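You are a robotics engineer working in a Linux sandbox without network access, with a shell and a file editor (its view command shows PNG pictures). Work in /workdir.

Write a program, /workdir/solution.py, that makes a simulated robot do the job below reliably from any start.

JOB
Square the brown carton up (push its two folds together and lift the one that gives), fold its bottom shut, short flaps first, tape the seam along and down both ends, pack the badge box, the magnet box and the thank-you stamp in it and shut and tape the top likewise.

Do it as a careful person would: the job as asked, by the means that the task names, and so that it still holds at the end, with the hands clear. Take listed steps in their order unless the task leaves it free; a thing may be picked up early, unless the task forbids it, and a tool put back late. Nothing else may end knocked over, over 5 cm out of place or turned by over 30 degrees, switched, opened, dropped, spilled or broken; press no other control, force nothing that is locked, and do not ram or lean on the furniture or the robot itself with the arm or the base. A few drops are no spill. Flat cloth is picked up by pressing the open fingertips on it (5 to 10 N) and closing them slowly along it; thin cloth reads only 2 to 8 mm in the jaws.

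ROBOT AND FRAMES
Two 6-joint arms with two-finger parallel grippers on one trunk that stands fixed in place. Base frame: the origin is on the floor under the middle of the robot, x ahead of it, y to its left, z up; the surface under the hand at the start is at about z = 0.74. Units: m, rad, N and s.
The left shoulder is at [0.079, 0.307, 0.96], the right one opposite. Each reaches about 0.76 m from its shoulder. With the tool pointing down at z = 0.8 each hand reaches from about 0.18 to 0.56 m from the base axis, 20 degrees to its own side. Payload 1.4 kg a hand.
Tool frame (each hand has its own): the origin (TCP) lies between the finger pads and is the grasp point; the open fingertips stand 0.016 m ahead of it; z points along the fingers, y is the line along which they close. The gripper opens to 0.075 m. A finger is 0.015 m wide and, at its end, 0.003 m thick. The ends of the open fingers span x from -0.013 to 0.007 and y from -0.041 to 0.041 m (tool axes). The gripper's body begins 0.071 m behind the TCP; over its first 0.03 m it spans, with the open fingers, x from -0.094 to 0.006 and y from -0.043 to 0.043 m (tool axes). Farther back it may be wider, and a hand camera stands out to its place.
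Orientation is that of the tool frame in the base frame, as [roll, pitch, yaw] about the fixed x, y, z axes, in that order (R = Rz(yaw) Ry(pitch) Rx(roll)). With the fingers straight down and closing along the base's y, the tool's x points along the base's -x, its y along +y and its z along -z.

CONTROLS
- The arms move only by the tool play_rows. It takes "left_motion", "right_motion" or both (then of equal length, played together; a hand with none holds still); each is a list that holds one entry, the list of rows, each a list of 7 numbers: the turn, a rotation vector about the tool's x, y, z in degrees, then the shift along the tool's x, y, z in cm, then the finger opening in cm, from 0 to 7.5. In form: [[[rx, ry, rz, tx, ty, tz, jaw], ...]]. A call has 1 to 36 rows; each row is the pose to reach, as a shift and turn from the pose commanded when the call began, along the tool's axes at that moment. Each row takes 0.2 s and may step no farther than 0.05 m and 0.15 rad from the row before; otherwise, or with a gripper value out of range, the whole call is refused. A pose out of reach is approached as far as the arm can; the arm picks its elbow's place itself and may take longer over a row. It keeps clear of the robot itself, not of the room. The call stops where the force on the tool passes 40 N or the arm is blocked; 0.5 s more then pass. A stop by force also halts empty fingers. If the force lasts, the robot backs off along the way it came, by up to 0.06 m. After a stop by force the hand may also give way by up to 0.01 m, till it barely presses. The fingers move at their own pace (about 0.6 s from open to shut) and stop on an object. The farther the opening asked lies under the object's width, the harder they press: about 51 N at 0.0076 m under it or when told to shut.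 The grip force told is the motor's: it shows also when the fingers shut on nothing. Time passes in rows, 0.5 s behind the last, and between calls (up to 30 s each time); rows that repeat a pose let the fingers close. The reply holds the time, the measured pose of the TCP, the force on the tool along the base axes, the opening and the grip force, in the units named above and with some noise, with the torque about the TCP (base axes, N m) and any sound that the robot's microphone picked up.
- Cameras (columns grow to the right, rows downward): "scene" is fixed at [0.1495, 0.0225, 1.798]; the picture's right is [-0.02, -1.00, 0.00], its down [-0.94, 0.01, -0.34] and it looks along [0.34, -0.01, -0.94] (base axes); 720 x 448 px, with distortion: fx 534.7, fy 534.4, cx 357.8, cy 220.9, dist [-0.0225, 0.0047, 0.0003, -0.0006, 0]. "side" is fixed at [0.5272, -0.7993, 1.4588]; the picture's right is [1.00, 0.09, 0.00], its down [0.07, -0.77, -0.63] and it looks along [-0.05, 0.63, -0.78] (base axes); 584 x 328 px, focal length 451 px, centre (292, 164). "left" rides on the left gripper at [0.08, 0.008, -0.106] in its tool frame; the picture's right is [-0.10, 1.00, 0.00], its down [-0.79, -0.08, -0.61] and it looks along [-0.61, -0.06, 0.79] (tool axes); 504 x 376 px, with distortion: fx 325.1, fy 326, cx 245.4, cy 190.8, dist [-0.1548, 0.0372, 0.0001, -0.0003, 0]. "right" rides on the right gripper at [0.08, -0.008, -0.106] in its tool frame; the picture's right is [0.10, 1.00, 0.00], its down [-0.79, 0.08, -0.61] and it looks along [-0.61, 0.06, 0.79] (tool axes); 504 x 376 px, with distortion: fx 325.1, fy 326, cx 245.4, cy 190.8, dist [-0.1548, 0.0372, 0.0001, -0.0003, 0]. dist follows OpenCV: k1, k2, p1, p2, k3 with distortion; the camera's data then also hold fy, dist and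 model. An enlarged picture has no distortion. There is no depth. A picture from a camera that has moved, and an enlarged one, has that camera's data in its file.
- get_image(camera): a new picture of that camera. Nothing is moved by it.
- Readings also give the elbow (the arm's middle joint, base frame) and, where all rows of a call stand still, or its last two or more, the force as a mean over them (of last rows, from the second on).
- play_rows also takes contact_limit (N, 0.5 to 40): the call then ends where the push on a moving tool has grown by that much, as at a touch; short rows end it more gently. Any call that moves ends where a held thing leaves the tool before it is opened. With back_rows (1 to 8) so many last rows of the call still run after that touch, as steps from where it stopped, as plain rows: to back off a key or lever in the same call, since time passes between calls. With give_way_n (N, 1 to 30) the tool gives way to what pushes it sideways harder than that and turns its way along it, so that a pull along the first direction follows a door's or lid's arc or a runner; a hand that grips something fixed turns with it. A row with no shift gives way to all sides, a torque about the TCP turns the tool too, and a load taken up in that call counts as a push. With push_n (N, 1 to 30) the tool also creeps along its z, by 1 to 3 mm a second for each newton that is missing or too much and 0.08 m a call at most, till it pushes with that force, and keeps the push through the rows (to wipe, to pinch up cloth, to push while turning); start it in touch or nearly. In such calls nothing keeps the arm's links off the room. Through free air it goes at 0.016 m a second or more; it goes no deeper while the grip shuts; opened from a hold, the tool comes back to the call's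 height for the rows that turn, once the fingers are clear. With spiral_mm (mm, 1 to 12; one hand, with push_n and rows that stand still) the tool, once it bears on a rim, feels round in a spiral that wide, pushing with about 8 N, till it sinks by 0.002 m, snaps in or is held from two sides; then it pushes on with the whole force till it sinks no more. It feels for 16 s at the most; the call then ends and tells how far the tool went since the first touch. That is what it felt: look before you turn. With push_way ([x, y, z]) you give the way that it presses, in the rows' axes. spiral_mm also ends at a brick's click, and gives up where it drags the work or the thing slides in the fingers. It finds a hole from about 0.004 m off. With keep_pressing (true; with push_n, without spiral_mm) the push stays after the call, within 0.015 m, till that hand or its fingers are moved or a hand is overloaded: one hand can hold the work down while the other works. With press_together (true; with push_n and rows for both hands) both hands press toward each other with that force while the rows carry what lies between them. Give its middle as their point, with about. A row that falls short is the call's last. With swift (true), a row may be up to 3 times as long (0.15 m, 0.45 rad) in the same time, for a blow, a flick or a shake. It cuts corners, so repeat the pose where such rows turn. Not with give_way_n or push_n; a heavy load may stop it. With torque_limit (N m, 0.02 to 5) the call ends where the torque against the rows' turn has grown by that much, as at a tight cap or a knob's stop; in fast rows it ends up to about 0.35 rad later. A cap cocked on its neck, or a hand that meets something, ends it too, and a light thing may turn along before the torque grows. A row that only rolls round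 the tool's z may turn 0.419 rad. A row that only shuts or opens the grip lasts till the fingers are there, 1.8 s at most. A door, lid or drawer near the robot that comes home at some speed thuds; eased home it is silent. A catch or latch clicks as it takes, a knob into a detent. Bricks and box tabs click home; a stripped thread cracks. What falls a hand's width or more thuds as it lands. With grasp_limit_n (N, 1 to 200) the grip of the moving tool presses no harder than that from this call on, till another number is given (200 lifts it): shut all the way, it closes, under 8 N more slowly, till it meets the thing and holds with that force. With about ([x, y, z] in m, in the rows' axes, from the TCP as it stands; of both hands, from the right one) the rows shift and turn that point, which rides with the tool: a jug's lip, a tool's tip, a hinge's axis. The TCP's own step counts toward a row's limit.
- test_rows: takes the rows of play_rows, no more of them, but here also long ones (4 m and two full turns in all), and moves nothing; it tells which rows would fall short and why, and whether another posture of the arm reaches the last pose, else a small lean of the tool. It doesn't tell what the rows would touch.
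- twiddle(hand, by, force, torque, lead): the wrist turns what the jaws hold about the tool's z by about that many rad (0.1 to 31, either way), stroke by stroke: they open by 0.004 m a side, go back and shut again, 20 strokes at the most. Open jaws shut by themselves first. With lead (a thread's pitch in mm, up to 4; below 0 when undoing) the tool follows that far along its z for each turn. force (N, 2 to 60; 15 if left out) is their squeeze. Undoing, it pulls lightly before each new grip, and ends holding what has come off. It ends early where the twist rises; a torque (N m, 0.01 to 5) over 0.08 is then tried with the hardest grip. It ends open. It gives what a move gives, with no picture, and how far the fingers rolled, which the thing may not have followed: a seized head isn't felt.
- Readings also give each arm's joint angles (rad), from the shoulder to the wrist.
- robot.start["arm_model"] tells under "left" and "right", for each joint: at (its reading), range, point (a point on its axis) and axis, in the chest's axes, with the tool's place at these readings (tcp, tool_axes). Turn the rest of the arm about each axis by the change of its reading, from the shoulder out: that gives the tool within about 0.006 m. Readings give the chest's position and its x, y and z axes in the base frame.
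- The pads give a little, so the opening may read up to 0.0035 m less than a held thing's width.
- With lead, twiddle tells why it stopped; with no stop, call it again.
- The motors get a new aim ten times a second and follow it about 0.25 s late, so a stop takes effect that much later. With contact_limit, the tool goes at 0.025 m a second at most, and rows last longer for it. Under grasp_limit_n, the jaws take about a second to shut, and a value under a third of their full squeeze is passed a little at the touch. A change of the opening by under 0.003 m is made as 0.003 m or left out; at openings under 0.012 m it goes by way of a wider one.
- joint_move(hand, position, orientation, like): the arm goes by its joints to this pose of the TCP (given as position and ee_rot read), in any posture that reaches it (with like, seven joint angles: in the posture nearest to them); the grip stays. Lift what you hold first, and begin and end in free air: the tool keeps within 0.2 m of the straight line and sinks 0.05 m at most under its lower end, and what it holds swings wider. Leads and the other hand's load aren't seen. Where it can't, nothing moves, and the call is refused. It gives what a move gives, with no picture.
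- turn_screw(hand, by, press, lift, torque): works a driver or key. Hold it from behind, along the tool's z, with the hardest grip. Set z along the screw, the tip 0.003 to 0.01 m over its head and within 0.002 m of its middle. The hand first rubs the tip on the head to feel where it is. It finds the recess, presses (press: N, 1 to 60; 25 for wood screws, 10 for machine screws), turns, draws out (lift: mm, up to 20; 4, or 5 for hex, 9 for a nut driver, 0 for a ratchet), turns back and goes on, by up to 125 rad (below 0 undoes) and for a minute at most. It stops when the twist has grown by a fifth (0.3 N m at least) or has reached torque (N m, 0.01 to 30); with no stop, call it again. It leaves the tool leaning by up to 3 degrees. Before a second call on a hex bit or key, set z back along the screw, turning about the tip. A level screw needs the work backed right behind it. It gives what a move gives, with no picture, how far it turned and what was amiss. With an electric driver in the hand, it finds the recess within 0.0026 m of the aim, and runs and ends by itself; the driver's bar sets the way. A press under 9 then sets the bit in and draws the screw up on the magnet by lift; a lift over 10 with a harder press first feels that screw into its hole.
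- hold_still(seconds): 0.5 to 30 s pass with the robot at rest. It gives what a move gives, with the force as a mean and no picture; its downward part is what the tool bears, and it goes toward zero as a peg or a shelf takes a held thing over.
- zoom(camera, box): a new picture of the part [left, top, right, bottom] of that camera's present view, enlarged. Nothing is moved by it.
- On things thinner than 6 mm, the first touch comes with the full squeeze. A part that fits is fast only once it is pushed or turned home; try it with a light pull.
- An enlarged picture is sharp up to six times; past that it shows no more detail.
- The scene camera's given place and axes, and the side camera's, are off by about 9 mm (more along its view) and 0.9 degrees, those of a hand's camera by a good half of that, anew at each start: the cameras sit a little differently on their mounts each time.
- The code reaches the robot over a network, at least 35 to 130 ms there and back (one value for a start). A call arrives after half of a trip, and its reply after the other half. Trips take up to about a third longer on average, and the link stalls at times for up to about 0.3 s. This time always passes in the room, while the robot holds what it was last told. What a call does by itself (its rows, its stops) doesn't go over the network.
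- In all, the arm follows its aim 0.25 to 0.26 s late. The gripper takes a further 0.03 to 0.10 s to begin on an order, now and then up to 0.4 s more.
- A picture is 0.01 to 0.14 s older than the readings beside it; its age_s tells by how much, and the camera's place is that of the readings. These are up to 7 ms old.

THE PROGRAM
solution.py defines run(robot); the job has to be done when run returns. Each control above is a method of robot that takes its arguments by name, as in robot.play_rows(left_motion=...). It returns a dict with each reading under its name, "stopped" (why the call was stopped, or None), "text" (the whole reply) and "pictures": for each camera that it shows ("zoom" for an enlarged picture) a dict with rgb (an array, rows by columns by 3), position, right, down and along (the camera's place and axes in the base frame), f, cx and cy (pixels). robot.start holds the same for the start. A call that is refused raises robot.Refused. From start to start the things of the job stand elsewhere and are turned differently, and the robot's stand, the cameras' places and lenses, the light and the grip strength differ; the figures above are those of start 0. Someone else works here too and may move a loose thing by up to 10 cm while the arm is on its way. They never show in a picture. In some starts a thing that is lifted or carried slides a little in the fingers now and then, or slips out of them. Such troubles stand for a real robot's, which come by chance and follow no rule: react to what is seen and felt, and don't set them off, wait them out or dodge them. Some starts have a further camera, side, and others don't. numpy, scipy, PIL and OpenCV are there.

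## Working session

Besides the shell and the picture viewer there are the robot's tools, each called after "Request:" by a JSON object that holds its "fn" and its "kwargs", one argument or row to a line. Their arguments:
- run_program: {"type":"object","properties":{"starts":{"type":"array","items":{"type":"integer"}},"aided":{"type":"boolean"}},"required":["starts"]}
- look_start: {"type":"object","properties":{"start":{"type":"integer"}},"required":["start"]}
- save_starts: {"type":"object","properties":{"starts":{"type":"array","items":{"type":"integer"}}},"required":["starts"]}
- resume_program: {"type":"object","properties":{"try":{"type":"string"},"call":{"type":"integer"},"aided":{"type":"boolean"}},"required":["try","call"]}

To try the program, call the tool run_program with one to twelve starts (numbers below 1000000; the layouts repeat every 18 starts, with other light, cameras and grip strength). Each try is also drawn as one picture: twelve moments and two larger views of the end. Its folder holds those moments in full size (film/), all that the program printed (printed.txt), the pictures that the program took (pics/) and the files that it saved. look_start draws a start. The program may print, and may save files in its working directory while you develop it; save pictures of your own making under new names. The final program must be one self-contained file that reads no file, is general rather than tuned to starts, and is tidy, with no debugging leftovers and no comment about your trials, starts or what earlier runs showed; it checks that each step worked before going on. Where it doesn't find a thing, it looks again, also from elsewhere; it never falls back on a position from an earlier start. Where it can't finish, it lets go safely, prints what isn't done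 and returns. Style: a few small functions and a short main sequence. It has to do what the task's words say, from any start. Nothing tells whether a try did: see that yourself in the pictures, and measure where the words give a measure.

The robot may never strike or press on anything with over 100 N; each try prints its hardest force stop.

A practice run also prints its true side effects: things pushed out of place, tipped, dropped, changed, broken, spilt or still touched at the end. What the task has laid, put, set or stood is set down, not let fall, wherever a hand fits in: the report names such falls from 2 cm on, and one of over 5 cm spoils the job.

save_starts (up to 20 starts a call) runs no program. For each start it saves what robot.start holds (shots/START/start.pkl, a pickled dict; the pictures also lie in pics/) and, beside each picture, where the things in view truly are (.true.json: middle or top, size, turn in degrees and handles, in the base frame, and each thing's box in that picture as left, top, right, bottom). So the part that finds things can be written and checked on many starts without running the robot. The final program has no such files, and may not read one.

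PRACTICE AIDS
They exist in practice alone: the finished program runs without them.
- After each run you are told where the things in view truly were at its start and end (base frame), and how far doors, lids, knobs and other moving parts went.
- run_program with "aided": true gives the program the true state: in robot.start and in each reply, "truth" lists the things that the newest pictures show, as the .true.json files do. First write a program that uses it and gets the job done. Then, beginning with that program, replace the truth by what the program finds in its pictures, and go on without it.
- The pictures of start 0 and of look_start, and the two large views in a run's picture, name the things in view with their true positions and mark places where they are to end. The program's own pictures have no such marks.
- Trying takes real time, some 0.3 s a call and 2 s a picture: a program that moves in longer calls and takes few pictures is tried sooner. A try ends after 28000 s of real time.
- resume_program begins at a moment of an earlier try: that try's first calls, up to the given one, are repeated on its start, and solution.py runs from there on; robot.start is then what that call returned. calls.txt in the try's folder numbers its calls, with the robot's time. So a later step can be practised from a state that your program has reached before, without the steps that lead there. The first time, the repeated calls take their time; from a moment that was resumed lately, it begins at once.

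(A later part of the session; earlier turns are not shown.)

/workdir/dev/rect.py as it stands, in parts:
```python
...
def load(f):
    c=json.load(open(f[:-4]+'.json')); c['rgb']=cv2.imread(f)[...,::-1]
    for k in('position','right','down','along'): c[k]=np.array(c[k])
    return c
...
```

Request:
{"fn": "run_program", "kwargs": {
  "starts": [36,37,38,39,40,41,42,43,44,45,46,47],
  "aided": true
}}

```text
start 36: the program ran to its end; ended at 822 s after 538 calls; force stops 0; side effects: none; picture: runs/109_start36/film.png
truly, at the start (base frame, m): brown carton middle [0.447, -0.207, 0.742], turned -91.0 degrees; badge box middle [0.318, 0.043, 0.755], turned 7.0 degrees; brown carton inside top [0.403, -0.206, 0.818], turned -91.0 degrees; magnet box middle [0.606, -0.003, 0.757], turned 60.0 degrees; thank-you stamp middle [0.43, -0.009, 0.752], turned -129.0 degrees; brown carton front bottom flap middle [0.358, -0.206, 0.742], turned to 0.0 degrees (shut 90.0, open 0.0); brown carton left bottom flap middle [0.363, -0.171, 0.748], turned to 0.0 degrees (shut 90.0, open 0.0); brown carton back bottom flap middle [0.356, -0.356, 0.751], turned to 0.0 degrees (shut 90.0, open 0.0); brown carton left wall middle [0.448, -0.172, 0.748], turned to 2.0 degrees (shut 90.0, open 0.0); brown carton right bottom flap middle [0.36, -0.391, 0.744], turned to -0.0 degrees (shut 90.0, open 0.0); brown carton back wall middle [0.445, -0.357, 0.751], turned to 178.0 degrees (shut 90.0, open 0.0); brown carton right wall middle [0.445, -0.392, 0.744], turned to 2.0 degrees (shut 90.0, open 0.0); brown carton left top flap middle [0.533, -0.173, 0.748], turned to 0.0 degrees (shut 90.0, open 0.0); brown carton front top flap middle [0.536, -0.208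, 0.742], turned to 0.0 degrees (shut 90.0, open 0.0); brown carton back top flap middle [0.534, -0.358, 0.751], turned to 0.0 degrees (shut 90.0, open 0.0); teal tape gun middle [0.487, -0.532, 0.769], turned -9.0 degrees
truly, at the end (base frame, m): brown carton middle [0.349, 0.031, 0.792], turned 17.0 degrees; badge box middle [0.373, -0.013, 0.761], turned 19.0 degrees; brown carton inside top [0.372, -0.042, 0.748], turned 17.0 degrees; magnet box middle [0.387, -0.072, 0.765], turned 18.0 degrees; thank-you stamp middle [0.369, -0.014, 0.788], turned 18.0 degrees; brown carton left top flap middle [0.304, -0.062, 0.835], turned to 96.9 degrees (shut 90.0, open 0.0); brown carton back top flap middle [0.39, -0.077, 0.843], turned to 90.5 degrees (shut 90.0, open 0.0); brown carton back wall middle [0.401, -0.113, 0.792], turned to 92.6 degrees (shut 90.0, open 0.0); brown carton left wall middle [0.269, -0.075, 0.792], turned to 87.4 degrees (shut 90.0, open 0.0); teal tape gun middle [0.497, -0.534, 0.769], turned -7.0 degrees; brown carton front top flap middle [0.361, -0.005, 0.843], turned to 90.5 degrees (shut 90.0, open 0.0); brown carton left bottom flap middle [0.304, -0.062, 0.745], turned to 89.7 degrees (shut 90.0, open 0.0)
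truly, parts that move: brown carton front bottom flap turns from 90 (shut) to 0 (open) degrees: 0 at the start, -0.5 to 90.5 on the way, 90 at the end; brown carton left bottom flap turns from 90 (shut) to 0 (open) degrees: 0 at the start, 0 to 164.3 on the way, 89.7 at the end; brown carton back bottom flap turns from 90 (shut) to 0 (open) degrees: 0 at the start, -19.7 to 90.5 on the way, 90 at the end; brown carton left wall turns from 90 (shut) to 0 (open) degrees: 2 at the start, 2 to 135 on the way, 87.4 at the end; brown carton right bottom flap turns from 90 (shut) to 0 (open) degrees: -0 at the start, -0 to 167 on the way, 89.7 at the end; brown carton back wall turns from 90 (shut) to 0 (open) degrees: 178 at the start, 45 to 178 on the way, 92.6 at the end; brown carton right wall turns from 90 (shut) to 0 (open) degrees: 2 at the start, 2 to 135 on the way, 87.4 at the end; brown carton left top flap turns from 90 (shut) to 0 (open) degrees: 0 at the start, 0 to 164.9 on the way, 96.9 at the end
pack: stopped in row 6 (left hand): the held thing left the tool; the commanded pose is now the measured one

start 37: the program ran to its end; ended at 823 s after 512 calls; force stops 0; side effects: none; picture: runs/109_start37/film.png
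truly, at the start (base frame, m): brown carton middle [0.357, -0.127, 0.742], turned -89.0 degrees; badge box middle [0.262, 0.081, 0.755], turned 151.0 degrees; brown carton inside top [0.312, -0.127, 0.818], turned -89.0 degrees; magnet box middle [0.373, 0.115, 0.757], turned -135.0 degrees; thank-you stamp middle [0.578, -0.041, 0.752], turned -154.0 degrees; brown carton back wall middle [0.358, -0.277, 0.751], turned to 178.0 degrees (shut 90.0, open 0.0); brown carton back bottom flap middle [0.269, -0.277, 0.751], turned to 0.0 degrees (shut 90.0, open 0.0); brown carton left wall middle [0.356, -0.092, 0.748], turned to 2.0 degrees (shut 90.0, open 0.0); brown carton front bottom flap middle [0.268, -0.128, 0.742], turned to 0.0 degrees (shut 90.0, open 0.0); brown carton back top flap middle [0.447, -0.276, 0.751], turned to 0.0 degrees (shut 90.0, open 0.0); brown carton left bottom flap middle [0.271, -0.092, 0.748], turned to 0.0 degrees (shut 90.0, open 0.0); brown carton front top flap middle [0.445, -0.126, 0.742], turned to 0.0 degrees (shut 90.0, open 0.0); brown carton left top flap middle [0.441, -0.091, 0.748], turned to 0.0 degrees (shut 90.0, open 0.0)
truly, at the end (base frame, m): brown carton middle [0.352, 0.029, 0.792], turned 19.0 degrees; badge box middle [0.378, -0.012, 0.761], turned -158.0 degrees; brown carton inside top [0.377, -0.044, 0.748], turned 19.0 degrees; magnet box middle [0.398, -0.07, 0.763], turned -160.0 degrees; thank-you stamp middle [0.379, -0.016, 0.788], turned -160.0 degrees; brown carton left top flap middle [0.31, -0.065, 0.835], turned to 95.8 degrees (shut 90.0, open 0.0); brown carton back top flap middle [0.396, -0.078, 0.843], turned to 90.5 degrees (shut 90.0, open 0.0); brown carton back wall middle [0.408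, -0.114, 0.792], turned to 92.6 degrees (shut 90.0, open 0.0); brown carton left wall middle [0.274, -0.079, 0.792], turned to 87.4 degrees (shut 90.0, open 0.0); teal tape gun middle [0.475, -0.597, 0.769], turned 20.0 degrees; brown carton front top flap middle [0.364, -0.007, 0.843], turned to 90.4 degrees (shut 90.0, open 0.0); brown carton left bottom flap middle [0.31, -0.065, 0.748], turned to 93.9 degrees (shut 90.0, open 0.0)
truly, parts that move: brown carton back wall turns from 90 (shut) to 0 (open) degrees: 178 at the start, 45 to 178 on the way, 92.6 at the end; brown carton back bottom flap turns from 90 (shut) to 0 (open) degrees: 0 at the start, -22.5 to 90.5 on the way, 90 at the end; brown carton left wall turns from 90 (shut) to 0 (open) degrees: 2 at the start, 2 to 135 on the way, 87.4 at the end; brown carton front bottom flap turns from 90 (shut) to 0 (open) degrees: 0 at the start, -1.5 to 90.5 on the way, 90 at the end; brown carton back top flap turns from 90 (shut) to 0 (open) degrees: 0 at the start, -1.9 to 90.6 on the way, 90.5 at the end; brown carton left bottom flap turns from 90 (shut) to 0 (open) degrees: 0 at the start, 0 to 166.4 on the way, 93.9 at the end; brown carton front top flap turns from 90 (shut) to 0 (open) degrees: 0 at the start, -1 to 90.5 on the way, 90.4 at the end; brown carton left top flap turns from 90 (shut) to 0 (open) degrees: 0 at the start, 0 to 164.3 on the way, 95.8 at the end
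clear_table: stopped in row 1 (left hand): the held thing left the tool; the commanded pose is now the measured one

start 38: the program ran to its end; ended at 871 s after 543 calls; force stops 0; side effects: none; picture: runs/109_start38/film.png
truly, at the start (base frame, m): brown carton middle [0.365, -0.061, 0.742], turned -92.0 degrees; badge box middle [0.228, 0.263, 0.755], turned -136.0 degrees; brown carton inside top [0.321, -0.06, 0.818], turned -92.0 degrees; magnet box middle [0.398, 0.148, 0.757], turned -85.0 degrees; thank-you stamp middle [0.436, 0.236, 0.752], turned -2.0 degrees; brown carton left bottom flap middle [0.282, -0.023, 0.748], turned to 0.0 degrees (shut 90.0, open 0.0); brown carton front bottom flap middle [0.276, -0.058, 0.742], turned to 0.0 degrees (shut 90.0, open 0.0); brown carton left wall middle [0.366, -0.026, 0.748], turned to 2.0 degrees (shut 90.0, open 0.0); brown carton back bottom flap middle [0.271, -0.208, 0.751], turned to 0.0 degrees (shut 90.0, open 0.0); brown carton back wall middle [0.359, -0.211, 0.751], turned to 178.0 degrees (shut 90.0, open 0.0); brown carton left top flap middle [0.451, -0.029, 0.748], turned to 0.0 degrees (shut 90.0, open 0.0); brown carton front top flap middle [0.454, -0.065, 0.742], turned to 0.0 degrees (shut 90.0, open 0.0); brown carton back top flap middle [0.448, -0.215, 0.751], turned to 0.0 degrees (shut 90.0, open 0.0)
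truly, at the end (base frame, m): brown carton middle [0.35, 0.035, 0.792], turned 19.0 degrees; badge box middle [0.376, -0.006, 0.761], turned -159.0 degrees; brown carton inside top [0.375, -0.038, 0.748], turned 19.0 degrees; magnet box middle [0.394, -0.064, 0.765], turned 19.0 degrees; thank-you stamp middle [0.375, -0.012, 0.788], turned 19.0 degrees; teal tape gun middle [0.436, -0.491, 0.769], turned 12.0 degrees; brown carton left top flap middle [0.308, -0.059, 0.836], turned to 94.9 degrees (shut 90.0, open 0.0); brown carton back top flap middle [0.393, -0.073, 0.843], turned to 90.5 degrees (shut 90.0, open 0.0); brown carton back wall middle [0.406, -0.109, 0.792], turned to 92.6 degrees (shut 90.0, open 0.0); brown carton left wall middle [0.272, -0.073, 0.792], turned to 87.4 degrees (shut 90.0, open 0.0); brown carton front top flap middle [0.363, -0.002, 0.843], turned to 90.4 degrees (shut 90.0, open 0.0)
truly, parts that move: brown carton left bottom flap turns from 90 (shut) to 0 (open) degrees: 0 at the start, 0 to 165.3 on the way, 89.7 at the end; brown carton front bottom flap turns from 90 (shut) to 0 (open) degrees: 0 at the start, -1.5 to 90.6 on the way, 90 at the end; brown carton left wall turns from 90 (shut) to 0 (open) degrees: 2 at the start, 2 to 135 on the way, 87.4 at the end; brown carton back bottom flap turns from 90 (shut) to 0 (open) degrees: 0 at the start, -22.8 to 90.5 on the way, 90 at the end; brown carton back wall turns from 90 (shut) to 0 (open) degrees: 178 at the start, 45 to 178 on the way, 92.6 at the end; brown carton left top flap turns from 90 (shut) to 0 (open) degrees: 0 at the start, 0 to 163.9 on the way, 94.9 at the end; brown carton front top flap turns from 90 (shut) to 0 (open) degrees: 0 at the start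, -1 to 90.5 on the way, 90.4 at the end; brown carton back top flap turns from 90 (shut) to 0 (open) degrees: 0 at the start, -1.6 to 90.5 on the way, 90.5 at the end
tape: stopped in row 6 (right hand): the held thing left the tool; the commanded pose is now the measured one

start 39: the program ran to its end; ended at 944 s after 574 calls; force stops 0; side effects: none; picture: runs/109_start39/film.png
truly, at the start (base frame, m): badge box middle [0.222, -0.019, 0.755], turned 176.0 degrees; brown carton inside top [0.354, -0.199, 0.818], turned -87.0 degrees; magnet box middle [0.536, -0.042, 0.757], turned -45.0 degrees; thank-you stamp middle [0.417, 0.077, 0.752], turned -50.0 degrees; brown carton back wall middle [0.407, -0.346, 0.751], turned to 178.0 degrees (shut 90.0, open 0.0); brown carton back bottom flap middle [0.318, -0.351, 0.751], turned to 0.0 degrees (shut 90.0, open 0.0); brown carton front bottom flap middle [0.309, -0.202, 0.742], turned to 0.0 degrees (shut 90.0, open 0.0); brown carton left wall middle [0.396, -0.161, 0.748], turned to 2.0 degrees (shut 90.0, open 0.0); brown carton left bottom flap middle [0.311, -0.166, 0.748], turned to 0.0 degrees (shut 90.0, open 0.0); brown carton back top flap middle [0.496, -0.341, 0.751], turned to 0.0 degrees (shut 90.0, open 0.0); brown carton front top flap middle [0.487, -0.191, 0.742], turned to 0.0 degrees (shut 90.0, open 0.0); brown carton left top flap middle [0.481, -0.156, 0.748], turned to 0.0 degrees (shut 90.0, open 0.0); leaflet middle [0.642, -0.381, 0.873], turned -87.0 degrees; teal tape gun middle [0.329, -0.584, 0.769], turned 15.0 degrees
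truly, at the end (base frame, m): brown carton middle [0.357, 0.026, 0.792], turned 17.0 degrees; badge box middle [0.381, -0.016, 0.761], turned -161.0 degrees; brown carton inside top [0.38, -0.047, 0.748], turned 17.0 degrees; magnet box middle [0.4, -0.073, 0.763], turned 18.0 degrees; teal tape gun middle [0.32, -0.584, 0.769], turned 15.0 degrees; brown carton back top flap middle [0.397, -0.082, 0.843], turned to 90.4 degrees (shut 90.0, open 0.0); brown carton left top flap middle [0.311, -0.067, 0.832], turned to 100.2 degrees (shut 90.0, open 0.0); brown carton back wall middle [0.409, -0.118, 0.792], turned to 92.6 degrees (shut 90.0, open 0.0); brown carton left wall middle [0.276, -0.08, 0.792], turned to 87.4 degrees (shut 90.0, open 0.0); leaflet middle [0.642, -0.381, 0.873], turned -87.0 degrees; brown carton front top flap middle [0.368, -0.01, 0.843], turned to 90.6 degrees (shut 90.0, open 0.0); brown carton left bottom flap middle [0.312, -0.067, 0.749], turned to 95.2 degrees (shut 90.0, open 0.0)
truly, parts that move: brown carton back wall turns from 90 (shut) to 0 (open) degrees: 178 at the start, 45 to 178 on the way, 92.6 at the end; brown carton back bottom flap turns from 90 (shut) to 0 (open) degrees: 0 at the start, -22.9 to 90.6 on the way, 90 at the end; brown carton front bottom flap turns from 90 (shut) to 0 (open) degrees: 0 at the start, 0 to 90.6 on the way, 90 at the end; brown carton left wall turns from 90 (shut) to 0 (open) degrees: 2 at the start, 2 to 135 on the way, 87.4 at the end; brown carton left bottom flap turns from 90 (shut) to 0 (open) degrees: 0 at the start, 0 to 170.3 on the way, 95.2 at the end; brown carton back top flap turns from 90 (shut) to 0 (open) degrees: 0 at the start, -1.4 to 90.4 on the way, 90.4 at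 the end; brown carton front top flap turns from 90 (shut) to 0 (open) degrees: 0 at the start, -0.9 to 90.6 on the way, 90.6 at the end; brown carton left top flap turns from 90 (shut) to 0 (open) degrees: 0 at the start, 0 to 166.1 on the way, 100.2 at the end
square: the folds did not give
pack: the thank-you stamp is not in the fingers

start 40: the program ran to its end; ended at 971 s after 646 calls; force stops 0; side effects: none; picture: runs/109_start40/film.png
truly, at the start (base frame, m): brown carton middle [0.392, -0.045, 0.742], turned -72.0 degrees; badge box middle [0.528, 0.114, 0.755], turned -4.0 degrees; brown carton inside top [0.35, -0.058, 0.818], turned -72.0 degrees; magnet box middle [0.347, 0.152, 0.757], turned -2.0 degrees; thank-you stamp middle [0.393, 0.279, 0.752], turned 84.0 degrees; brown carton left bottom flap middle [0.3, -0.037, 0.748], turned to 0.0 degrees (shut 90.0, open 0.0); brown carton front bottom flap middle [0.307, -0.072, 0.742], turned to 0.0 degrees (shut 90.0, open 0.0); brown carton left wall middle [0.381, -0.011, 0.748], turned to 2.0 degrees (shut 90.0, open 0.0); brown carton back bottom flap middle [0.353, -0.215, 0.751], turned to 0.0 degrees (shut 90.0, open 0.0); brown carton back wall middle [0.438, -0.188, 0.751], turned to 178.0 degrees (shut 90.0, open 0.0); brown carton left top flap middle [0.462, 0.015, 0.748], turned to 0.0 degrees (shut 90.0, open 0.0); brown carton front top flap middle [0.477, -0.018, 0.742], turned to 0.0 degrees (shut 90.0, open 0.0); brown carton back top flap middle [0.522, -0.16, 0.751], turned to 0.0 degrees (shut 90.0, open 0.0); leaflet middle [0.705, -0.039, 0.873], turned -91.0 degrees; teal tape gun middle [0.397, -0.436, 0.769], turned 2.0 degrees
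truly, at the end (base frame, m): brown carton middle [0.371, 0.031, 0.792], turned 19.0 degrees; badge box middle [0.391, -0.012, 0.76], turned 25.0 degrees; brown carton inside top [0.395, -0.042, 0.748], turned 19.0 degrees; magnet box middle [0.414, -0.068, 0.765], turned 19.0 degrees; teal tape gun middle [0.406, -0.445, 0.769], turned 2.0 degrees; brown carton left top flap middle [0.328, -0.063, 0.836], turned to 94.6 degrees (shut 90.0, open 0.0); brown carton back top flap middle [0.414, -0.076, 0.843], turned to 90.6 degrees (shut 90.0, open 0.0); brown carton back wall middle [0.426, -0.112, 0.792], turned to 92.6 degrees (shut 90.0, open 0.0); brown carton left wall middle [0.293, -0.077, 0.792], turned to 87.4 degrees (shut 90.0, open 0.0); brown carton front top flap middle [0.383, -0.005, 0.843], turned to 90.4 degrees (shut 90.0, open 0.0)
truly, parts that move: brown carton left bottom flap turns from 90 (shut) to 0 (open) degrees: 0 at the start, 0 to 165.9 on the way, 89.7 at the end; brown carton front bottom flap turns from 90 (shut) to 0 (open) degrees: 0 at the start, -0.4 to 90.4 on the way, 90 at the end; brown carton left wall turns from 90 (shut) to 0 (open) degrees: 2 at the start, 2 to 135 on the way, 87.4 at the end; brown carton back bottom flap turns from 90 (shut) to 0 (open) degrees: 0 at the start, -21.8 to 90.4 on the way, 90 at the end; brown carton back wall turns from 90 (shut) to 0 (open) degrees: 178 at the start, 45 to 178 on the way, 92.6 at the end; brown carton left top flap turns from 90 (shut) to 0 (open) degrees: 0 at the start, 0 to 163.3 on the way, 94.6 at the end; brown carton front top flap turns from 90 (shut) to 0 (open) degrees: 0 at the start, -0.9 to 90.4 on the way, 90.4 at the end; brown carton back top flap turns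 from 90 (shut) to 0 (open) degrees: 0 at the start, -1.6 to 90.6 on the way, 90.6 at the end
clear_table: stopped in row 8 (left hand): the held thing left the tool; the commanded pose is now the measured one
tape: the tape has a gap

start 41: the program ran to its end; ended at 802 s after 507 calls; force stops 0; side effects: none; picture: runs/109_start41/film.png
truly, at the start (base frame, m): badge box middle [0.568, 0.063, 0.755], turned -179.0 degrees; brown carton inside top [0.39, -0.209, 0.818], turned -117.0 degrees; magnet box middle [0.428, 0.013, 0.757], turned 23.0 degrees; thank-you stamp middle [0.595, -0.097, 0.752], turned -149.0 degrees; brown carton back wall middle [0.362, -0.363, 0.751], turned to 178.0 degrees (shut 90.0, open 0.0); brown carton back bottom flap middle [0.283, -0.323, 0.751], turned to 0.0 degrees (shut 90.0, open 0.0); brown carton back top flap middle [0.441, -0.403, 0.751], turned to 0.0 degrees (shut 90.0, open 0.0); brown carton front bottom flap middle [0.35, -0.189, 0.742], turned to 0.0 degrees (shut 90.0, open 0.0); brown carton left wall middle [0.446, -0.198, 0.748], turned to 2.0 degrees (shut 90.0, open 0.0); brown carton left bottom flap middle [0.37, -0.16, 0.748], turned to 0.0 degrees (shut 90.0, open 0.0); brown carton front top flap middle [0.509, -0.27, 0.742], turned to 0.0 degrees (shut 90.0, open 0.0); brown carton left top flap middle [0.521, -0.237, 0.748], turned to 0.0 degrees (shut 90.0, open 0.0); teal tape gun middle [0.556, -0.662, 0.769], turned 19.0 degrees
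truly, at the end (base frame, m): brown carton middle [0.37, 0.023, 0.792], turned 19.0 degrees; badge box middle [0.392, -0.02, 0.76], turned -158.0 degrees; brown carton inside top [0.395, -0.05, 0.748], turned 19.0 degrees; magnet box middle [0.417, -0.077, 0.763], turned 21.0 degrees; thank-you stamp middle [0.391, -0.024, 0.788], turned -161.0 degrees; brown carton left top flap middle [0.328, -0.071, 0.835], turned to 95.5 degrees (shut 90.0, open 0.0); brown carton back top flap middle [0.414, -0.084, 0.843], turned to 90.5 degrees (shut 90.0, open 0.0); brown carton left wall middle [0.293, -0.085, 0.792], turned to 87.5 degrees (shut 90.0, open 0.0); brown carton back wall middle [0.426, -0.12, 0.792], turned to 92.5 degrees (shut 90.0, open 0.0); brown carton front top flap middle [0.383, -0.013, 0.843], turned to 90.4 degrees (shut 90.0, open 0.0); brown carton left bottom flap middle [0.328, -0.071, 0.748], turned to 93.3 degrees (shut 90.0, open 0.0)
truly, parts that move: brown carton back wall turns from 90 (shut) to 0 (open) degrees: 178 at the start, 45 to 178 on the way, 92.5 at the end; brown carton back bottom flap turns from 90 (shut) to 0 (open) degrees: 0 at the start, -20.8 to 90.5 on the way, 90 at the end; brown carton back top flap turns from 90 (shut) to 0 (open) degrees: 0 at the start, -1.8 to 90.6 on the way, 90.5 at the end; brown carton front bottom flap turns from 90 (shut) to 0 (open) degrees: 0 at the start, 0 to 90.5 on the way, 90 at the end; brown carton left wall turns from 90 (shut) to 0 (open) degrees: 2 at the start, 2 to 135 on the way, 87.5 at the end; brown carton left bottom flap turns from 90 (shut) to 0 (open) degrees: 0 at the start, 0 to 167 on the way, 93.3 at the end; brown carton front top flap turns from 90 (shut)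 to 0 (open) degrees: 0 at the start, -1.1 to 90.5 on the way, 90.4 at the end; brown carton left top flap turns from 90 (shut) to 0 (open) degrees: 0 at the start, 0 to 164.8 on the way, 95.5 at the end

start 42: the program ran to its end; ended at 889 s after 534 calls; force stops 0; side effects: none; picture: runs/109_start42/film.png
truly, at the start (base frame, m): brown carton middle [0.393, -0.212, 0.742], turned -94.0 degrees; badge box middle [0.285, 0.066, 0.755], turned 67.0 degrees; brown carton inside top [0.348, -0.209, 0.818], turned -94.0 degrees; magnet box middle [0.387, 0.064, 0.757], turned 105.0 degrees; thank-you stamp middle [0.496, 0.074, 0.752], turned -113.0 degrees; brown carton back bottom flap middle [0.294, -0.355, 0.751], turned to 0.0 degrees (shut 90.0, open 0.0); brown carton back wall middle [0.383, -0.361, 0.751], turned to 178.0 degrees (shut 90.0, open 0.0); brown carton front bottom flap middle [0.304, -0.206, 0.742], turned to 0.0 degrees (shut 90.0, open 0.0); brown carton right bottom flap middle [0.296, -0.391, 0.744], turned to -0.0 degrees (shut 90.0, open 0.0); brown carton left bottom flap middle [0.31, -0.171, 0.748], turned to 0.0 degrees (shut 90.0, open 0.0); brown carton right wall middle [0.38, -0.397, 0.744], turned to 2.0 degrees (shut 90.0, open 0.0); brown carton left wall middle [0.395, -0.177, 0.748], turned to 2.0 degrees (shut 90.0, open 0.0); brown carton back top flap middle [0.471, -0.367, 0.751], turned to 0.0 degrees (shut 90.0, open 0.0); brown carton front top flap middle [0.481, -0.218, 0.742], turned to 0.0 degrees (shut 90.0, open 0.0); brown carton left top flap middle [0.48, -0.182, 0.748], turned to 0.0 degrees (shut 90.0, open 0.0); teal tape gun middle [0.404, -0.586, 0.769], turned 10.0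 degrees
truly, at the end (base frame, m): brown carton middle [0.359, 0.029, 0.792], turned 20.0 degrees; brown carton inside top [0.385, -0.042, 0.748], turned 20.0 degrees; magnet box middle [0.407, -0.068, 0.763], turned -159.0 degrees; thank-you stamp middle [0.386, -0.021, 0.788], turned 21.0 degrees; brown carton left top flap middle [0.318, -0.066, 0.834], turned to 97.8 degrees (shut 90.0, open 0.0); teal tape gun middle [0.392, -0.589, 0.769], turned 11.0 degrees; brown carton back top flap middle [0.405, -0.076, 0.843], turned to 90.6 degrees (shut 90.0, open 0.0); brown carton left wall middle [0.284, -0.08, 0.792], turned to 87.4 degrees (shut 90.0, open 0.0); brown carton back wall middle [0.418, -0.112, 0.792], turned to 92.6 degrees (shut 90.0, open 0.0); brown carton front top flap middle [0.372, -0.006, 0.843], turned to 90.5 degrees (shut 90.0, open 0.0); brown carton left bottom flap middle [0.319, -0.066, 0.749], turned to 95.4 degrees (shut 90.0, open 0.0)
truly, parts that move: brown carton back bottom flap turns from 90 (shut) to 0 (open) degrees: 0 at the start, -19.7 to 90.5 on the way, 90 at the end; brown carton back wall turns from 90 (shut) to 0 (open) degrees: 178 at the start, 45 to 178 on the way, 92.6 at the end; brown carton front bottom flap turns from 90 (shut) to 0 (open) degrees: 0 at the start, 0 to 90.7 on the way, 90 at the end; brown carton right bottom flap turns from 90 (shut) to 0 (open) degrees: -0 at the start, -0 to 164 on the way, 89.7 at the end; brown carton left bottom flap turns from 90 (shut) to 0 (open) degrees: 0 at the start, 0 to 167.2 on the way, 95.4 at the end; brown carton right wall turns from 90 (shut) to 0 (open) degrees: 2 at the start, 2 to 135 on the way, 87.4 at the end; brown carton left wall turns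 from 90 (shut) to 0 (open) degrees: 2 at the start, 2 to 135 on the way, 87.4 at the end; brown carton back top flap turns from 90 (shut) to 0 (open) degrees: 0 at the start, -1 to 90.6 on the way, 90.6 at the end

start 43: the program ran to its end; ended at 805 s after 504 calls; force stops 0; side effects: none; picture: runs/109_start43/film.png
truly, at the start (base frame, m): badge box middle [0.475, 0.119, 0.755], turned -116.0 degrees; brown carton inside top [0.466, -0.071, 0.818], turned -108.0 degrees; magnet box middle [0.32, 0.097, 0.757], turned 96.0 degrees; thank-you stamp middle [0.527, 0.254, 0.752], turned -36.0 degrees; brown carton back bottom flap middle [0.377, -0.2, 0.751], turned to 0.0 degrees (shut 90.0, open 0.0); brown carton right bottom flap middle [0.37, -0.234, 0.744], turned to -0.0 degrees (shut 90.0, open 0.0); brown carton front bottom flap middle [0.424, -0.057, 0.742], turned to 0.0 degrees (shut 90.0, open 0.0); brown carton left bottom flap middle [0.439, -0.025, 0.748], turned to 0.0 degrees (shut 90.0, open 0.0); brown carton back wall middle [0.462, -0.227, 0.751], turned to 178.0 degrees (shut 90.0, open 0.0); brown carton left wall middle [0.519, -0.052, 0.748], turned to 2.0 degrees (shut 90.0, open 0.0); brown carton back top flap middle [0.546, -0.255, 0.751], turned to 0.0 degrees (shut 90.0, open 0.0); brown carton front top flap middle [0.593, -0.112, 0.742], turned to 0.0 degrees (shut 90.0, open 0.0); brown carton left top flap middle [0.6, -0.078, 0.748], turned to 0.0 degrees (shut 90.0, open 0.0)
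truly, at the end (base frame, m): brown carton middle [0.36, 0.021, 0.792], turned 20.0 degrees; badge box middle [0.381, -0.022, 0.76], turned -152.0 degrees; brown carton inside top [0.386, -0.051, 0.748], turned 20.0 degrees; magnet box middle [0.41, -0.078, 0.763], turned -161.0 degrees; thank-you stamp middle [0.39, -0.027, 0.788], turned 20.0 degrees; teal tape gun middle [0.402, -0.524, 0.769], turned 26.0 degrees; brown carton left top flap middle [0.319, -0.074, 0.835], turned to 96.1 degrees (shut 90.0, open 0.0); brown carton back top flap middle [0.406, -0.085, 0.843], turned to 90.5 degrees (shut 90.0, open 0.0); brown carton left wall middle [0.284, -0.089, 0.792], turned to 87.4 degrees (shut 90.0, open 0.0); brown carton back wall middle [0.419, -0.121, 0.792], turned to 92.6 degrees (shut 90.0, open 0.0); brown carton front top flap middle [0.373, -0.015, 0.843], turned to 90.5 degrees (shut 90.0, open 0.0); brown carton left bottom flap middle [0.319, -0.074, 0.749], turned to 95.6 degrees (shut 90.0, open 0.0)
truly, parts that move: brown carton back bottom flap turns from 90 (shut) to 0 (open) degrees: 0 at the start, -21.9 to 90.6 on the way, 90 at the end; brown carton right bottom flap turns from 90 (shut) to 0 (open) degrees: -0 at the start, -0 to 167.6 on the way, 89.7 at the end; brown carton front bottom flap turns from 90 (shut) to 0 (open) degrees: 0 at the start, -1.1 to 90.5 on the way, 90 at the end; brown carton left bottom flap turns from 90 (shut) to 0 (open) degrees: 0 at the start, 0 to 168.8 on the way, 95.6 at the end; brown carton back wall turns from 90 (shut) to 0 (open) degrees: 178 at the start, 45 to 178 on the way, 92.6 at the end; brown carton left wall turns from 90 (shut) to 0 (open) degrees: 2 at the start, 2 to 135 on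 the way, 87.4 at the end; brown carton back top flap turns from 90 (shut) to 0 (open) degrees: 0 at the start, -1.1 to 90.5 on the way, 90.5 at the end; brown carton front top flap turns from 90 (shut) to 0 (open) degrees: 0 at the start, -0.7 to 90.5 on the way, 90.5 at the end

start 44: the program ran to its end; ended at 777 s after 498 calls; force stops 0; side effects: none; picture: runs/109_start44/film.png
truly, at the start (base frame, m): brown carton middle [0.396, -0.049, 0.742], turned -75.0 degrees; badge box middle [0.437, 0.274, 0.755], turned -1.0 degrees; brown carton inside top [0.353, -0.06, 0.818], turned -75.0 degrees; magnet box middle [0.332, 0.185, 0.757], turned -15.0 degrees; thank-you stamp middle [0.47, 0.141, 0.752], turned -20.0 degrees; brown carton front bottom flap middle [0.31, -0.072, 0.742], turned to 0.0 degrees (shut 90.0, open 0.0); brown carton left bottom flap middle [0.305, -0.037, 0.748], turned to 0.0 degrees (shut 90.0, open 0.0); brown carton back bottom flap middle [0.349, -0.217, 0.751], turned to 0.0 degrees (shut 90.0, open 0.0); brown carton left wall middle [0.387, -0.015, 0.748], turned to 2.0 degrees (shut 90.0, open 0.0); brown carton right bottom flap middle [0.362, -0.249, 0.744], turned to -0.0 degrees (shut 90.0, open 0.0); brown carton back wall middle [0.435, -0.194, 0.751], turned to 178.0 degrees (shut 90.0, open 0.0); brown carton right wall middle [0.444, -0.228, 0.744], turned to 2.0 degrees (shut 90.0, open 0.0); brown carton front top flap middle [0.482, -0.026, 0.742], turned to 0.0 degrees (shut 90.0, open 0.0); brown carton left top flap middle [0.469, 0.007, 0.748], turned to 0.0 degrees (shut 90.0, open 0.0); brown carton back top flap middle [0.521, -0.17, 0.751], turned to 0.0 degrees (shut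 90.0, open 0.0); brown carton right top flap middle [0.526, -0.205, 0.744], turned to -0.0 degrees (shut 90.0, open 0.0)
truly, at the end (base frame, m): brown carton middle [0.358, 0.03, 0.792], turned 20.0 degrees; badge box middle [0.382, -0.01, 0.761], turned 24.0 degrees; brown carton inside top [0.383, -0.042, 0.748], turned 20.0 degrees; magnet box middle [0.405, -0.068, 0.763], turned 19.0 degrees; thank-you stamp middle [0.385, -0.017, 0.788], turned 20.0 degrees; teal tape gun middle [0.377, -0.43, 0.769], turned 25.0 degrees; brown carton left top flap middle [0.316, -0.065, 0.835], turned to 96.9 degrees (shut 90.0, open 0.0); brown carton back top flap middle [0.402, -0.076, 0.843], turned to 90.5 degrees (shut 90.0, open 0.0); brown carton back wall middle [0.415, -0.112, 0.792], turned to 92.6 degrees (shut 90.0, open 0.0); brown carton left wall middle [0.281, -0.079, 0.792], turned to 87.4 degrees (shut 90.0, open 0.0); brown carton front top flap middle [0.37, -0.006, 0.843], turned to 90.5 degrees (shut 90.0, open 0.0); brown carton left bottom flap middle [0.316, -0.065, 0.749], turned to 95.4 degrees (shut 90.0, open 0.0)
truly, parts that move: brown carton front bottom flap turns from 90 (shut) to 0 (open) degrees: 0 at the start, -1 to 90.7 on the way, 90 at the end; brown carton left bottom flap turns from 90 (shut) to 0 (open) degrees: 0 at the start, 0 to 169.1 on the way, 95.4 at the end; brown carton back bottom flap turns from 90 (shut) to 0 (open) degrees: 0 at the start, -22.7 to 90.6 on the way, 90 at the end; brown carton left wall turns from 90 (shut) to 0 (open) degrees: 2 at the start, 2 to 135 on the way, 87.4 at the end; brown carton right bottom flap turns from 90 (shut) to 0 (open) degrees: -0 at the start, -0 to 168.7 on the way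, 89.7 at the end; brown carton back wall turns from 90 (shut) to 0 (open) degrees: 178 at the start, 45 to 178 on the way, 92.6 at the end; brown carton right wall turns from 90 (shut) to 0 (open) degrees: 2 at the start, 2 to 135 on the way, 87.4 at the end; brown carton front top flap turns from 90 (shut) to 0 (open) degrees: 0 at the start, -0.9 to 90.5 on the way, 90.5 at the end

start 45: the program ran to its end; ended at 806 s after 515 calls; force stops 1, the hardest at 40 N; side effects: none; picture: runs/109_start45/film.png
truly, at the start (base frame, m): brown carton middle [0.307, -0.124, 0.742], turned -80.0 degrees; badge box middle [0.369, 0.185, 0.755], turned 85.0 degrees; brown carton inside top [0.264, -0.132, 0.818], turned -80.0 degrees; magnet box middle [0.422, 0.069, 0.757], turned -109.0 degrees; thank-you stamp middle [0.566, 0.084, 0.752], turned 137.0 degrees; brown carton front top flap middle [0.395, -0.108, 0.742], turned to 0.0 degrees (shut 90.0, open 0.0); brown carton left top flap middle [0.385, -0.074, 0.748], turned to 0.0 degrees (shut 90.0, open 0.0); brown carton left wall middle [0.301, -0.089, 0.748], turned to 2.0 degrees (shut 90.0, open 0.0); brown carton back top flap middle [0.421, -0.256, 0.751], turned to 0.0 degrees (shut 90.0, open 0.0); brown carton back wall middle [0.334, -0.271, 0.751], turned to 178.0 degrees (shut 90.0, open 0.0); brown carton front bottom flap middle [0.22, -0.14, 0.742], turned to 0.0 degrees (shut 90.0, open 0.0); brown carton left bottom flap middle [0.218, -0.104, 0.748], turned to 0.0 degrees (shut 90.0, open 0.0); brown carton back bottom flap middle [0.247, -0.287, 0.751], turned to 0.0 degrees (shut 90.0, open 0.0); teal tape gun middle [0.456, -0.505, 0.769], turned 28.0 degrees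; leaflet middle [0.751, -0.069, 0.873], turned -91.0 degrees
truly, at the end (base frame, m): brown carton middle [0.367, 0.03, 0.792], turned 19.0 degrees; badge box middle [0.391, -0.012, 0.76], turned -160.0 degrees; brown carton inside top [0.392, -0.043, 0.748], turned 19.0 degrees; magnet box middle [0.412, -0.069, 0.763], turned -160.0 degrees; thank-you stamp middle [0.393, -0.015, 0.788], turned -161.0 degrees; teal tape gun middle [0.448, -0.504, 0.769], turned 28.0 degrees; brown carton left top flap middle [0.324, -0.064, 0.835], turned to 95.8 degrees (shut 90.0, open 0.0); brown carton back top flap middle [0.41, -0.077, 0.843], turned to 90.5 degrees (shut 90.0, open 0.0); brown carton back wall middle [0.422, -0.113, 0.792], turned to 92.6 degrees (shut 90.0, open 0.0); brown carton left wall middle [0.289, -0.078, 0.792], turned to 87.4 degrees (shut 90.0, open 0.0); brown carton front top flap middle [0.379, -0.006, 0.843], turned to 90.5 degrees (shut 90.0, open 0.0); brown carton left bottom flap middle [0.324, -0.064, 0.747], turned to 91.9 degrees (shut 90.0, open 0.0)
truly, parts that move: brown carton front top flap turns from 90 (shut) to 0 (open) degrees: 0 at the start, -1 to 90.5 on the way, 90.5 at the end; brown carton left top flap turns from 90 (shut) to 0 (open) degrees: 0 at the start, 0 to 165.2 on the way, 95.8 at the end; brown carton left wall turns from 90 (shut) to 0 (open) degrees: 2 at the start, 2 to 135 on the way, 87.4 at the end; brown carton back top flap turns from 90 (shut) to 0 (open) degrees: 0 at the start, -1.5 to 90.5 on the way, 90.5 at the end; brown carton back wall turns from 90 (shut) to 0 (open) degrees: 178 at the start, 45 to 178 on the way, 92.6 at the end; brown carton front bottom flap turns from 90 (shut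) to 0 (open) degrees: 0 at the start, -1.5 to 90.5 on the way, 90 at the end; brown carton left bottom flap turns from 90 (shut) to 0 (open) degrees: 0 at the start, 0 to 168.6 on the way, 91.9 at the end; brown carton back bottom flap turns from 90 (shut) to 0 (open) degrees: 0 at the start, -21.8 to 90.4 on the way, 90 at the end
square: stopped in row 4 (left hand): the force on the tool passed its limit at 40 N (the readings are from after the stop); the commanded pose is now the measured one

start 46: the program ran to its end; ended at 401 s after 279 calls; force stops 0; side effects: none; picture: runs/109_start46/film.png
truly, at the start (base frame, m): brown carton middle [0.362, 0.053, 0.742], turned -65.0 degrees; badge box middle [0.246, 0.251, 0.755], turned 80.0 degrees; brown carton inside top [0.321, 0.034, 0.818], turned -65.0 degrees; magnet box middle [0.365, 0.293, 0.757], turned 99.0 degrees; thank-you stamp middle [0.577, 0.172, 0.752], turned -45.0 degrees; brown carton front bottom flap middle [0.281, 0.016, 0.742], turned to 0.0 degrees (shut 90.0, open 0.0); brown carton left bottom flap middle [0.27, 0.049, 0.748], turned to 0.0 degrees (shut 90.0, open 0.0); brown carton back bottom flap middle [0.345, -0.12, 0.751], turned to 0.0 degrees (shut 90.0, open 0.0); brown carton left wall middle [0.347, 0.085, 0.748], turned to 2.0 degrees (shut 90.0, open 0.0); brown carton back wall middle [0.425, -0.083, 0.751], turned to 178.0 degrees (shut 90.0, open 0.0); brown carton right bottom flap middle [0.363, -0.15, 0.744], turned to -0.0 degrees (shut 90.0, open 0.0); brown carton left top flap middle [0.424, 0.121, 0.748], turned to 0.0 degrees (shut 90.0, open 0.0); brown carton front top flap middle [0.442, 0.091, 0.742], turned to 0.0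 degrees (shut 90.0, open 0.0); brown carton back top flap middle [0.506, -0.045, 0.751], turned to 0.0 degrees (shut 90.0, open 0.0); teal tape gun middle [0.409, -0.388, 0.769], turned 14.0 degrees
truly, at the end (base frame, m): brown carton middle [0.35, 0.041, 0.866], turned -163.0 degrees; badge box middle [0.413, 0.326, 0.755], turned 0.0 degrees; brown carton inside top [0.373, -0.032, 0.911], turned -163.0 degrees; magnet box middle [0.307, 0.326, 0.757], turned 180.0 degrees; thank-you stamp middle [0.508, 0.327, 0.752], turned 0.0 degrees; teal tape gun middle [0.213, -0.444, 0.767], turned 83.0 degrees; brown carton back bottom flap middle [0.381, -0.082, 0.944], turned to 45.3 degrees (shut 90.0, open 0.0); brown carton back wall middle [0.389, -0.108, 0.866], turned to 92.6 degrees (shut 90.0, open 0.0); brown carton right bottom flap middle [0.299, -0.056, 0.907], turned to 98.6 degrees (shut 90.0, open 0.0); brown carton right wall middle [0.263, -0.066, 0.866], turned to 87.4 degrees (shut 90.0, open 0.0); brown carton front bottom flap middle [0.358, 0.015, 0.944], turned to 44.8 degrees (shut 90.0, open 0.0); brown carton back top flap middle [0.389, -0.107, 0.778], turned to 0.6 degrees (shut 90.0, open 0.0); brown carton right top flap middle [0.263, -0.066, 0.782], turned to -0.0 degrees (shut 90.0, open 0.0); brown carton left bottom flap middle [0.44, -0.01, 0.907], turned to 99.1 degrees (shut 90.0, open 0.0)
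truly, parts that move: brown carton front bottom flap turns from 90 (shut) to 0 (open) degrees: 0 at the start, -1.4 to 90.4 on the way, 44.8 at the end; brown carton left bottom flap turns from 90 (shut) to 0 (open) degrees: 0 at the start, 0 to 168.4 on the way, 99.1 at the end; brown carton back bottom flap turns from 90 (shut) to 0 (open) degrees: 0 at the start, -20.7 to 90.5 on the way, 45.3 at the end; brown carton left wall turns from 90 (shut) to 0 (open) degrees: 2 at the start, 2 to 135 on the way, 87.4 at the end; brown carton back wall turns from 90 (shut) to 0 (open) degrees: 178 at the start, 45 to 178 on the way, 92.6 at the end; brown carton right bottom flap turns from 90 (shut) to 0 (open) degrees: -0 at the start, -0 to 167.7 on the way, 98.6 at the end; brown carton left top flap turns from 90 (shut) to 0 (open) degrees: 0 at the start, 0 to 0 on the way, 0 at the end; brown carton front top flap turns from 90 (shut) to 0 (open) degrees: 0 at the start, -0.4 to 3.7 on the way, 1.2 at the end
clear_table: the thank-you stamp is not in the fingers
tape: stopped in row 4 (right hand): the held thing left the tool; the commanded pose is now the measured one
tape: the tape gun is nowhere to be seen
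tape: the tape gun is nowhere to be seen
tape: the tape gun is nowhere to be seen

start 47: the program ran to its end; ended at 812 s after 503 calls; force stops 0; side effects: none; picture: runs/109_start47/film.png
truly, at the start (base frame, m): brown carton middle [0.303, -0.123, 0.742], turned -87.0 degrees; badge box middle [0.312, 0.106, 0.755], turned -67.0 degrees; brown carton inside top [0.258, -0.126, 0.818], turned -87.0 degrees; magnet box middle [0.463, 0.123, 0.757], turned 70.0 degrees; thank-you stamp middle [0.556, 0.092, 0.752], turned 66.0 degrees; brown carton left wall middle [0.301, -0.088, 0.748], turned to 2.0 degrees (shut 90.0, open 0.0); brown carton left bottom flap middle [0.216, -0.093, 0.748], turned to 0.0 degrees (shut 90.0, open 0.0); brown carton front bottom flap middle [0.214, -0.128, 0.742], turned to 0.0 degrees (shut 90.0, open 0.0); brown carton left top flap middle [0.386, -0.084, 0.748], turned to 0.0 degrees (shut 90.0, open 0.0); brown carton front top flap middle [0.392, -0.119, 0.742], turned to 0.0 degrees (shut 90.0, open 0.0); brown carton back wall middle [0.31, -0.273, 0.751], turned to 178.0 degrees (shut 90.0, open 0.0); brown carton back bottom flap middle [0.222, -0.278, 0.751], turned to 0.0 degrees (shut 90.0, open 0.0); brown carton back top flap middle [0.399, -0.269, 0.751], turned to 0.0 degrees (shut 90.0, open 0.0)
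truly, at the end (base frame, m): brown carton middle [0.368, 0.021, 0.792], turned 18.0 degrees; badge box middle [0.394, -0.021, 0.761], turned 19.0 degrees; brown carton inside top [0.392, -0.052, 0.748], turned 18.0 degrees; magnet box middle [0.413, -0.079, 0.763], turned 19.0 degrees; thank-you stamp middle [0.389, -0.026, 0.788], turned 19.0 degrees; brown carton left top flap middle [0.325, -0.072, 0.835], turned to 96.4 degrees (shut 90.0, open 0.0); brown carton back top flap middle [0.411, -0.086, 0.843], turned to 90.6 degrees (shut 90.0, open 0.0); teal tape gun middle [0.465, -0.545, 0.769], turned -5.0 degrees; brown carton back wall middle [0.423, -0.122, 0.792], turned to 92.6 degrees (shut 90.0, open 0.0); brown carton left wall middle [0.289, -0.086, 0.792], turned to 87.4 degrees (shut 90.0, open 0.0); brown carton front top flap middle [0.38, -0.015, 0.843], turned to 90.5 degrees (shut 90.0, open 0.0); brown carton left bottom flap middle [0.325, -0.072, 0.747], turned to 92.7 degrees (shut 90.0, open 0.0)
truly, parts that move: brown carton left wall turns from 90 (shut) to 0 (open) degrees: 2 at the start, 2 to 135 on the way, 87.4 at the end; brown carton left bottom flap turns from 90 (shut) to 0 (open) degrees: 0 at the start, 0 to 169.8 on the way, 92.7 at the end; brown carton front bottom flap turns from 90 (shut) to 0 (open) degrees: 0 at the start, -1.4 to 90.6 on the way, 90 at the end; brown carton left top flap turns from 90 (shut) to 0 (open) degrees: 0 at the start, 0 to 166.8 on the way, 96.4 at the end; brown carton front top flap turns from 90 (shut) to 0 (open) degrees: 0 at the start, -0.9 to 90.5 on the way, 90.5 at the end; brown carton back wall turns from 90 (shut) to 0 (open) degrees: 178 at the start, 45 to 178 on the way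, 92.6 at the end; brown carton back bottom flap turns from 90 (shut) to 0 (open) degrees: 0 at the start, -21.1 to 90.5 on the way, 90 at the end; brown carton back top flap turns from 90 (shut) to 0 (open) degrees: 0 at the start, -1 to 90.6 on the way, 90.6 at the end
```

```bash
cd /workdir && grep -n -B14 -A22 "TROUBLE tape stopped" runs/109_start46/log.txt | sed 's/C\[.*T[0-9/?-]*//' | cut -c1-220; ls runs/109_start46/pics | tail -8; python3 - <<'E'
import pickle
P=pickle.load(open('runs/109_start46/pics.pkl','rb'))
print(P[-1]['T']['teal tape gun'])
E
```

```text
257-  box [358 -36] [17 88 1 95 95 45 46] 0.85 0.96 true 
258-  flaps [95. 95. 46. 47.]
259-#205 pic scene views_around
260-#206 314s reach_for |r[304 -426 833] e[-9 2 -4]2d F[0 0 1] g75 
261-#207 pic right reach_for
262-  item tape gun [397 -390] err [1 1] 1
263-#208 316s reach_for |r[359 -417 789] e[-3 0 -1]1d F[-3 1 0] g75 
264-#209 317s reach_for |r[364 -417 791] e[2 0 1]1d F[-2 0 1] g75 
265-#210 318s reach_for |r[360 -415 755] e[-2 2 -1]0d F[0 0 1] g75 
266-#211 320s __init__ |r[360 -415 755] e[-2 2 -1]0d F[-1 -1 4] g22 
267-#212 323s __init__ |r[365 -421 906] e[4 -4 1]2d F[0 1 -6] g22 
268-#213 324s rest  stopped:stopped in row 4 (right hand): the held thing left the tool; the commanded pose is now the measured one heard:thud
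269-#214 325s rest 
270-#215 326s rest |r[311 -384 1071] e[10 -3 5]3d F[0 0 -1] g0 
271:  TROUBLE tape stopped in row 4 (right hand): the held thing left the tool; the commanded pose is now the measured one
272-#216 327s let_go |r[313 -384 1071] e[11 -4 6]3d F[0 0 -1] g0 
273-#217 328s let_go |r[315 -385 1075] e[13 -4 9]4d F[1 -1 0] g10 
274-#218 330s withdraw |r[315 -384 1075] e[0 0 0]0d F[-1 0 -2] g10 
275-#219 331s withdraw |r[304 -384 1106] e[1 0 -5]1d F[-1 2 -2] g10 
276-#220 333s withdraw |r[303 -384 1106] e[0 0 -5]1d F[0 1 -3] g10 
277-#221 333s back_off |r[303 -384 1106] e[0 0 -5]1d F[-2 0 -2] g10 
278-#222 334s back_off 
279-#223 pic scene find_box
280-  box [357 -36] [17 88 2 95 95 45 46] 0.86 0.97 true 
281-  flaps [95. 95. 46. 47.]
282-#224 337s reach_for |r[303 -429 832] e[-3 2 -6]2d F[1 0 2] g74 
283-#225 pic right reach_for
284-  item tape gun None
285-#226 339s rest 
286-#227 pic scene views_around
287-#228 342s views_around |r[313 -205 1013] e[-2 1 -2]1d F[0 0 1] g74 
288-#229 pic scene views_around
289-#230 pic right views_around
290-#231 345s views_around |r[325 -498 1017] e[-2 1 0]0d F[3 0 1] g74 
291-#232 pic scene views_around
292-#233 pic right views_around
293-#234 350s views_around |r[304 7 1024] e[-1 0 -1]1d F[-1 -4 -2] g74 
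302_scene.json
302_scene.png
303_right.json
303_right.png
305_scene.json
305_scene.png
306_right.json
306_right.png
{'name': 'teal tape gun', 'centre': [0.22, -0.444, 0.767], 'size': [0.307, 0.125, 0.058], 'yaw': 83.0, 'tilt': 176, 'foot_top_z': [0.727, 0.807], 'handles': [[0.191, -0.534, 0.761]]}
```

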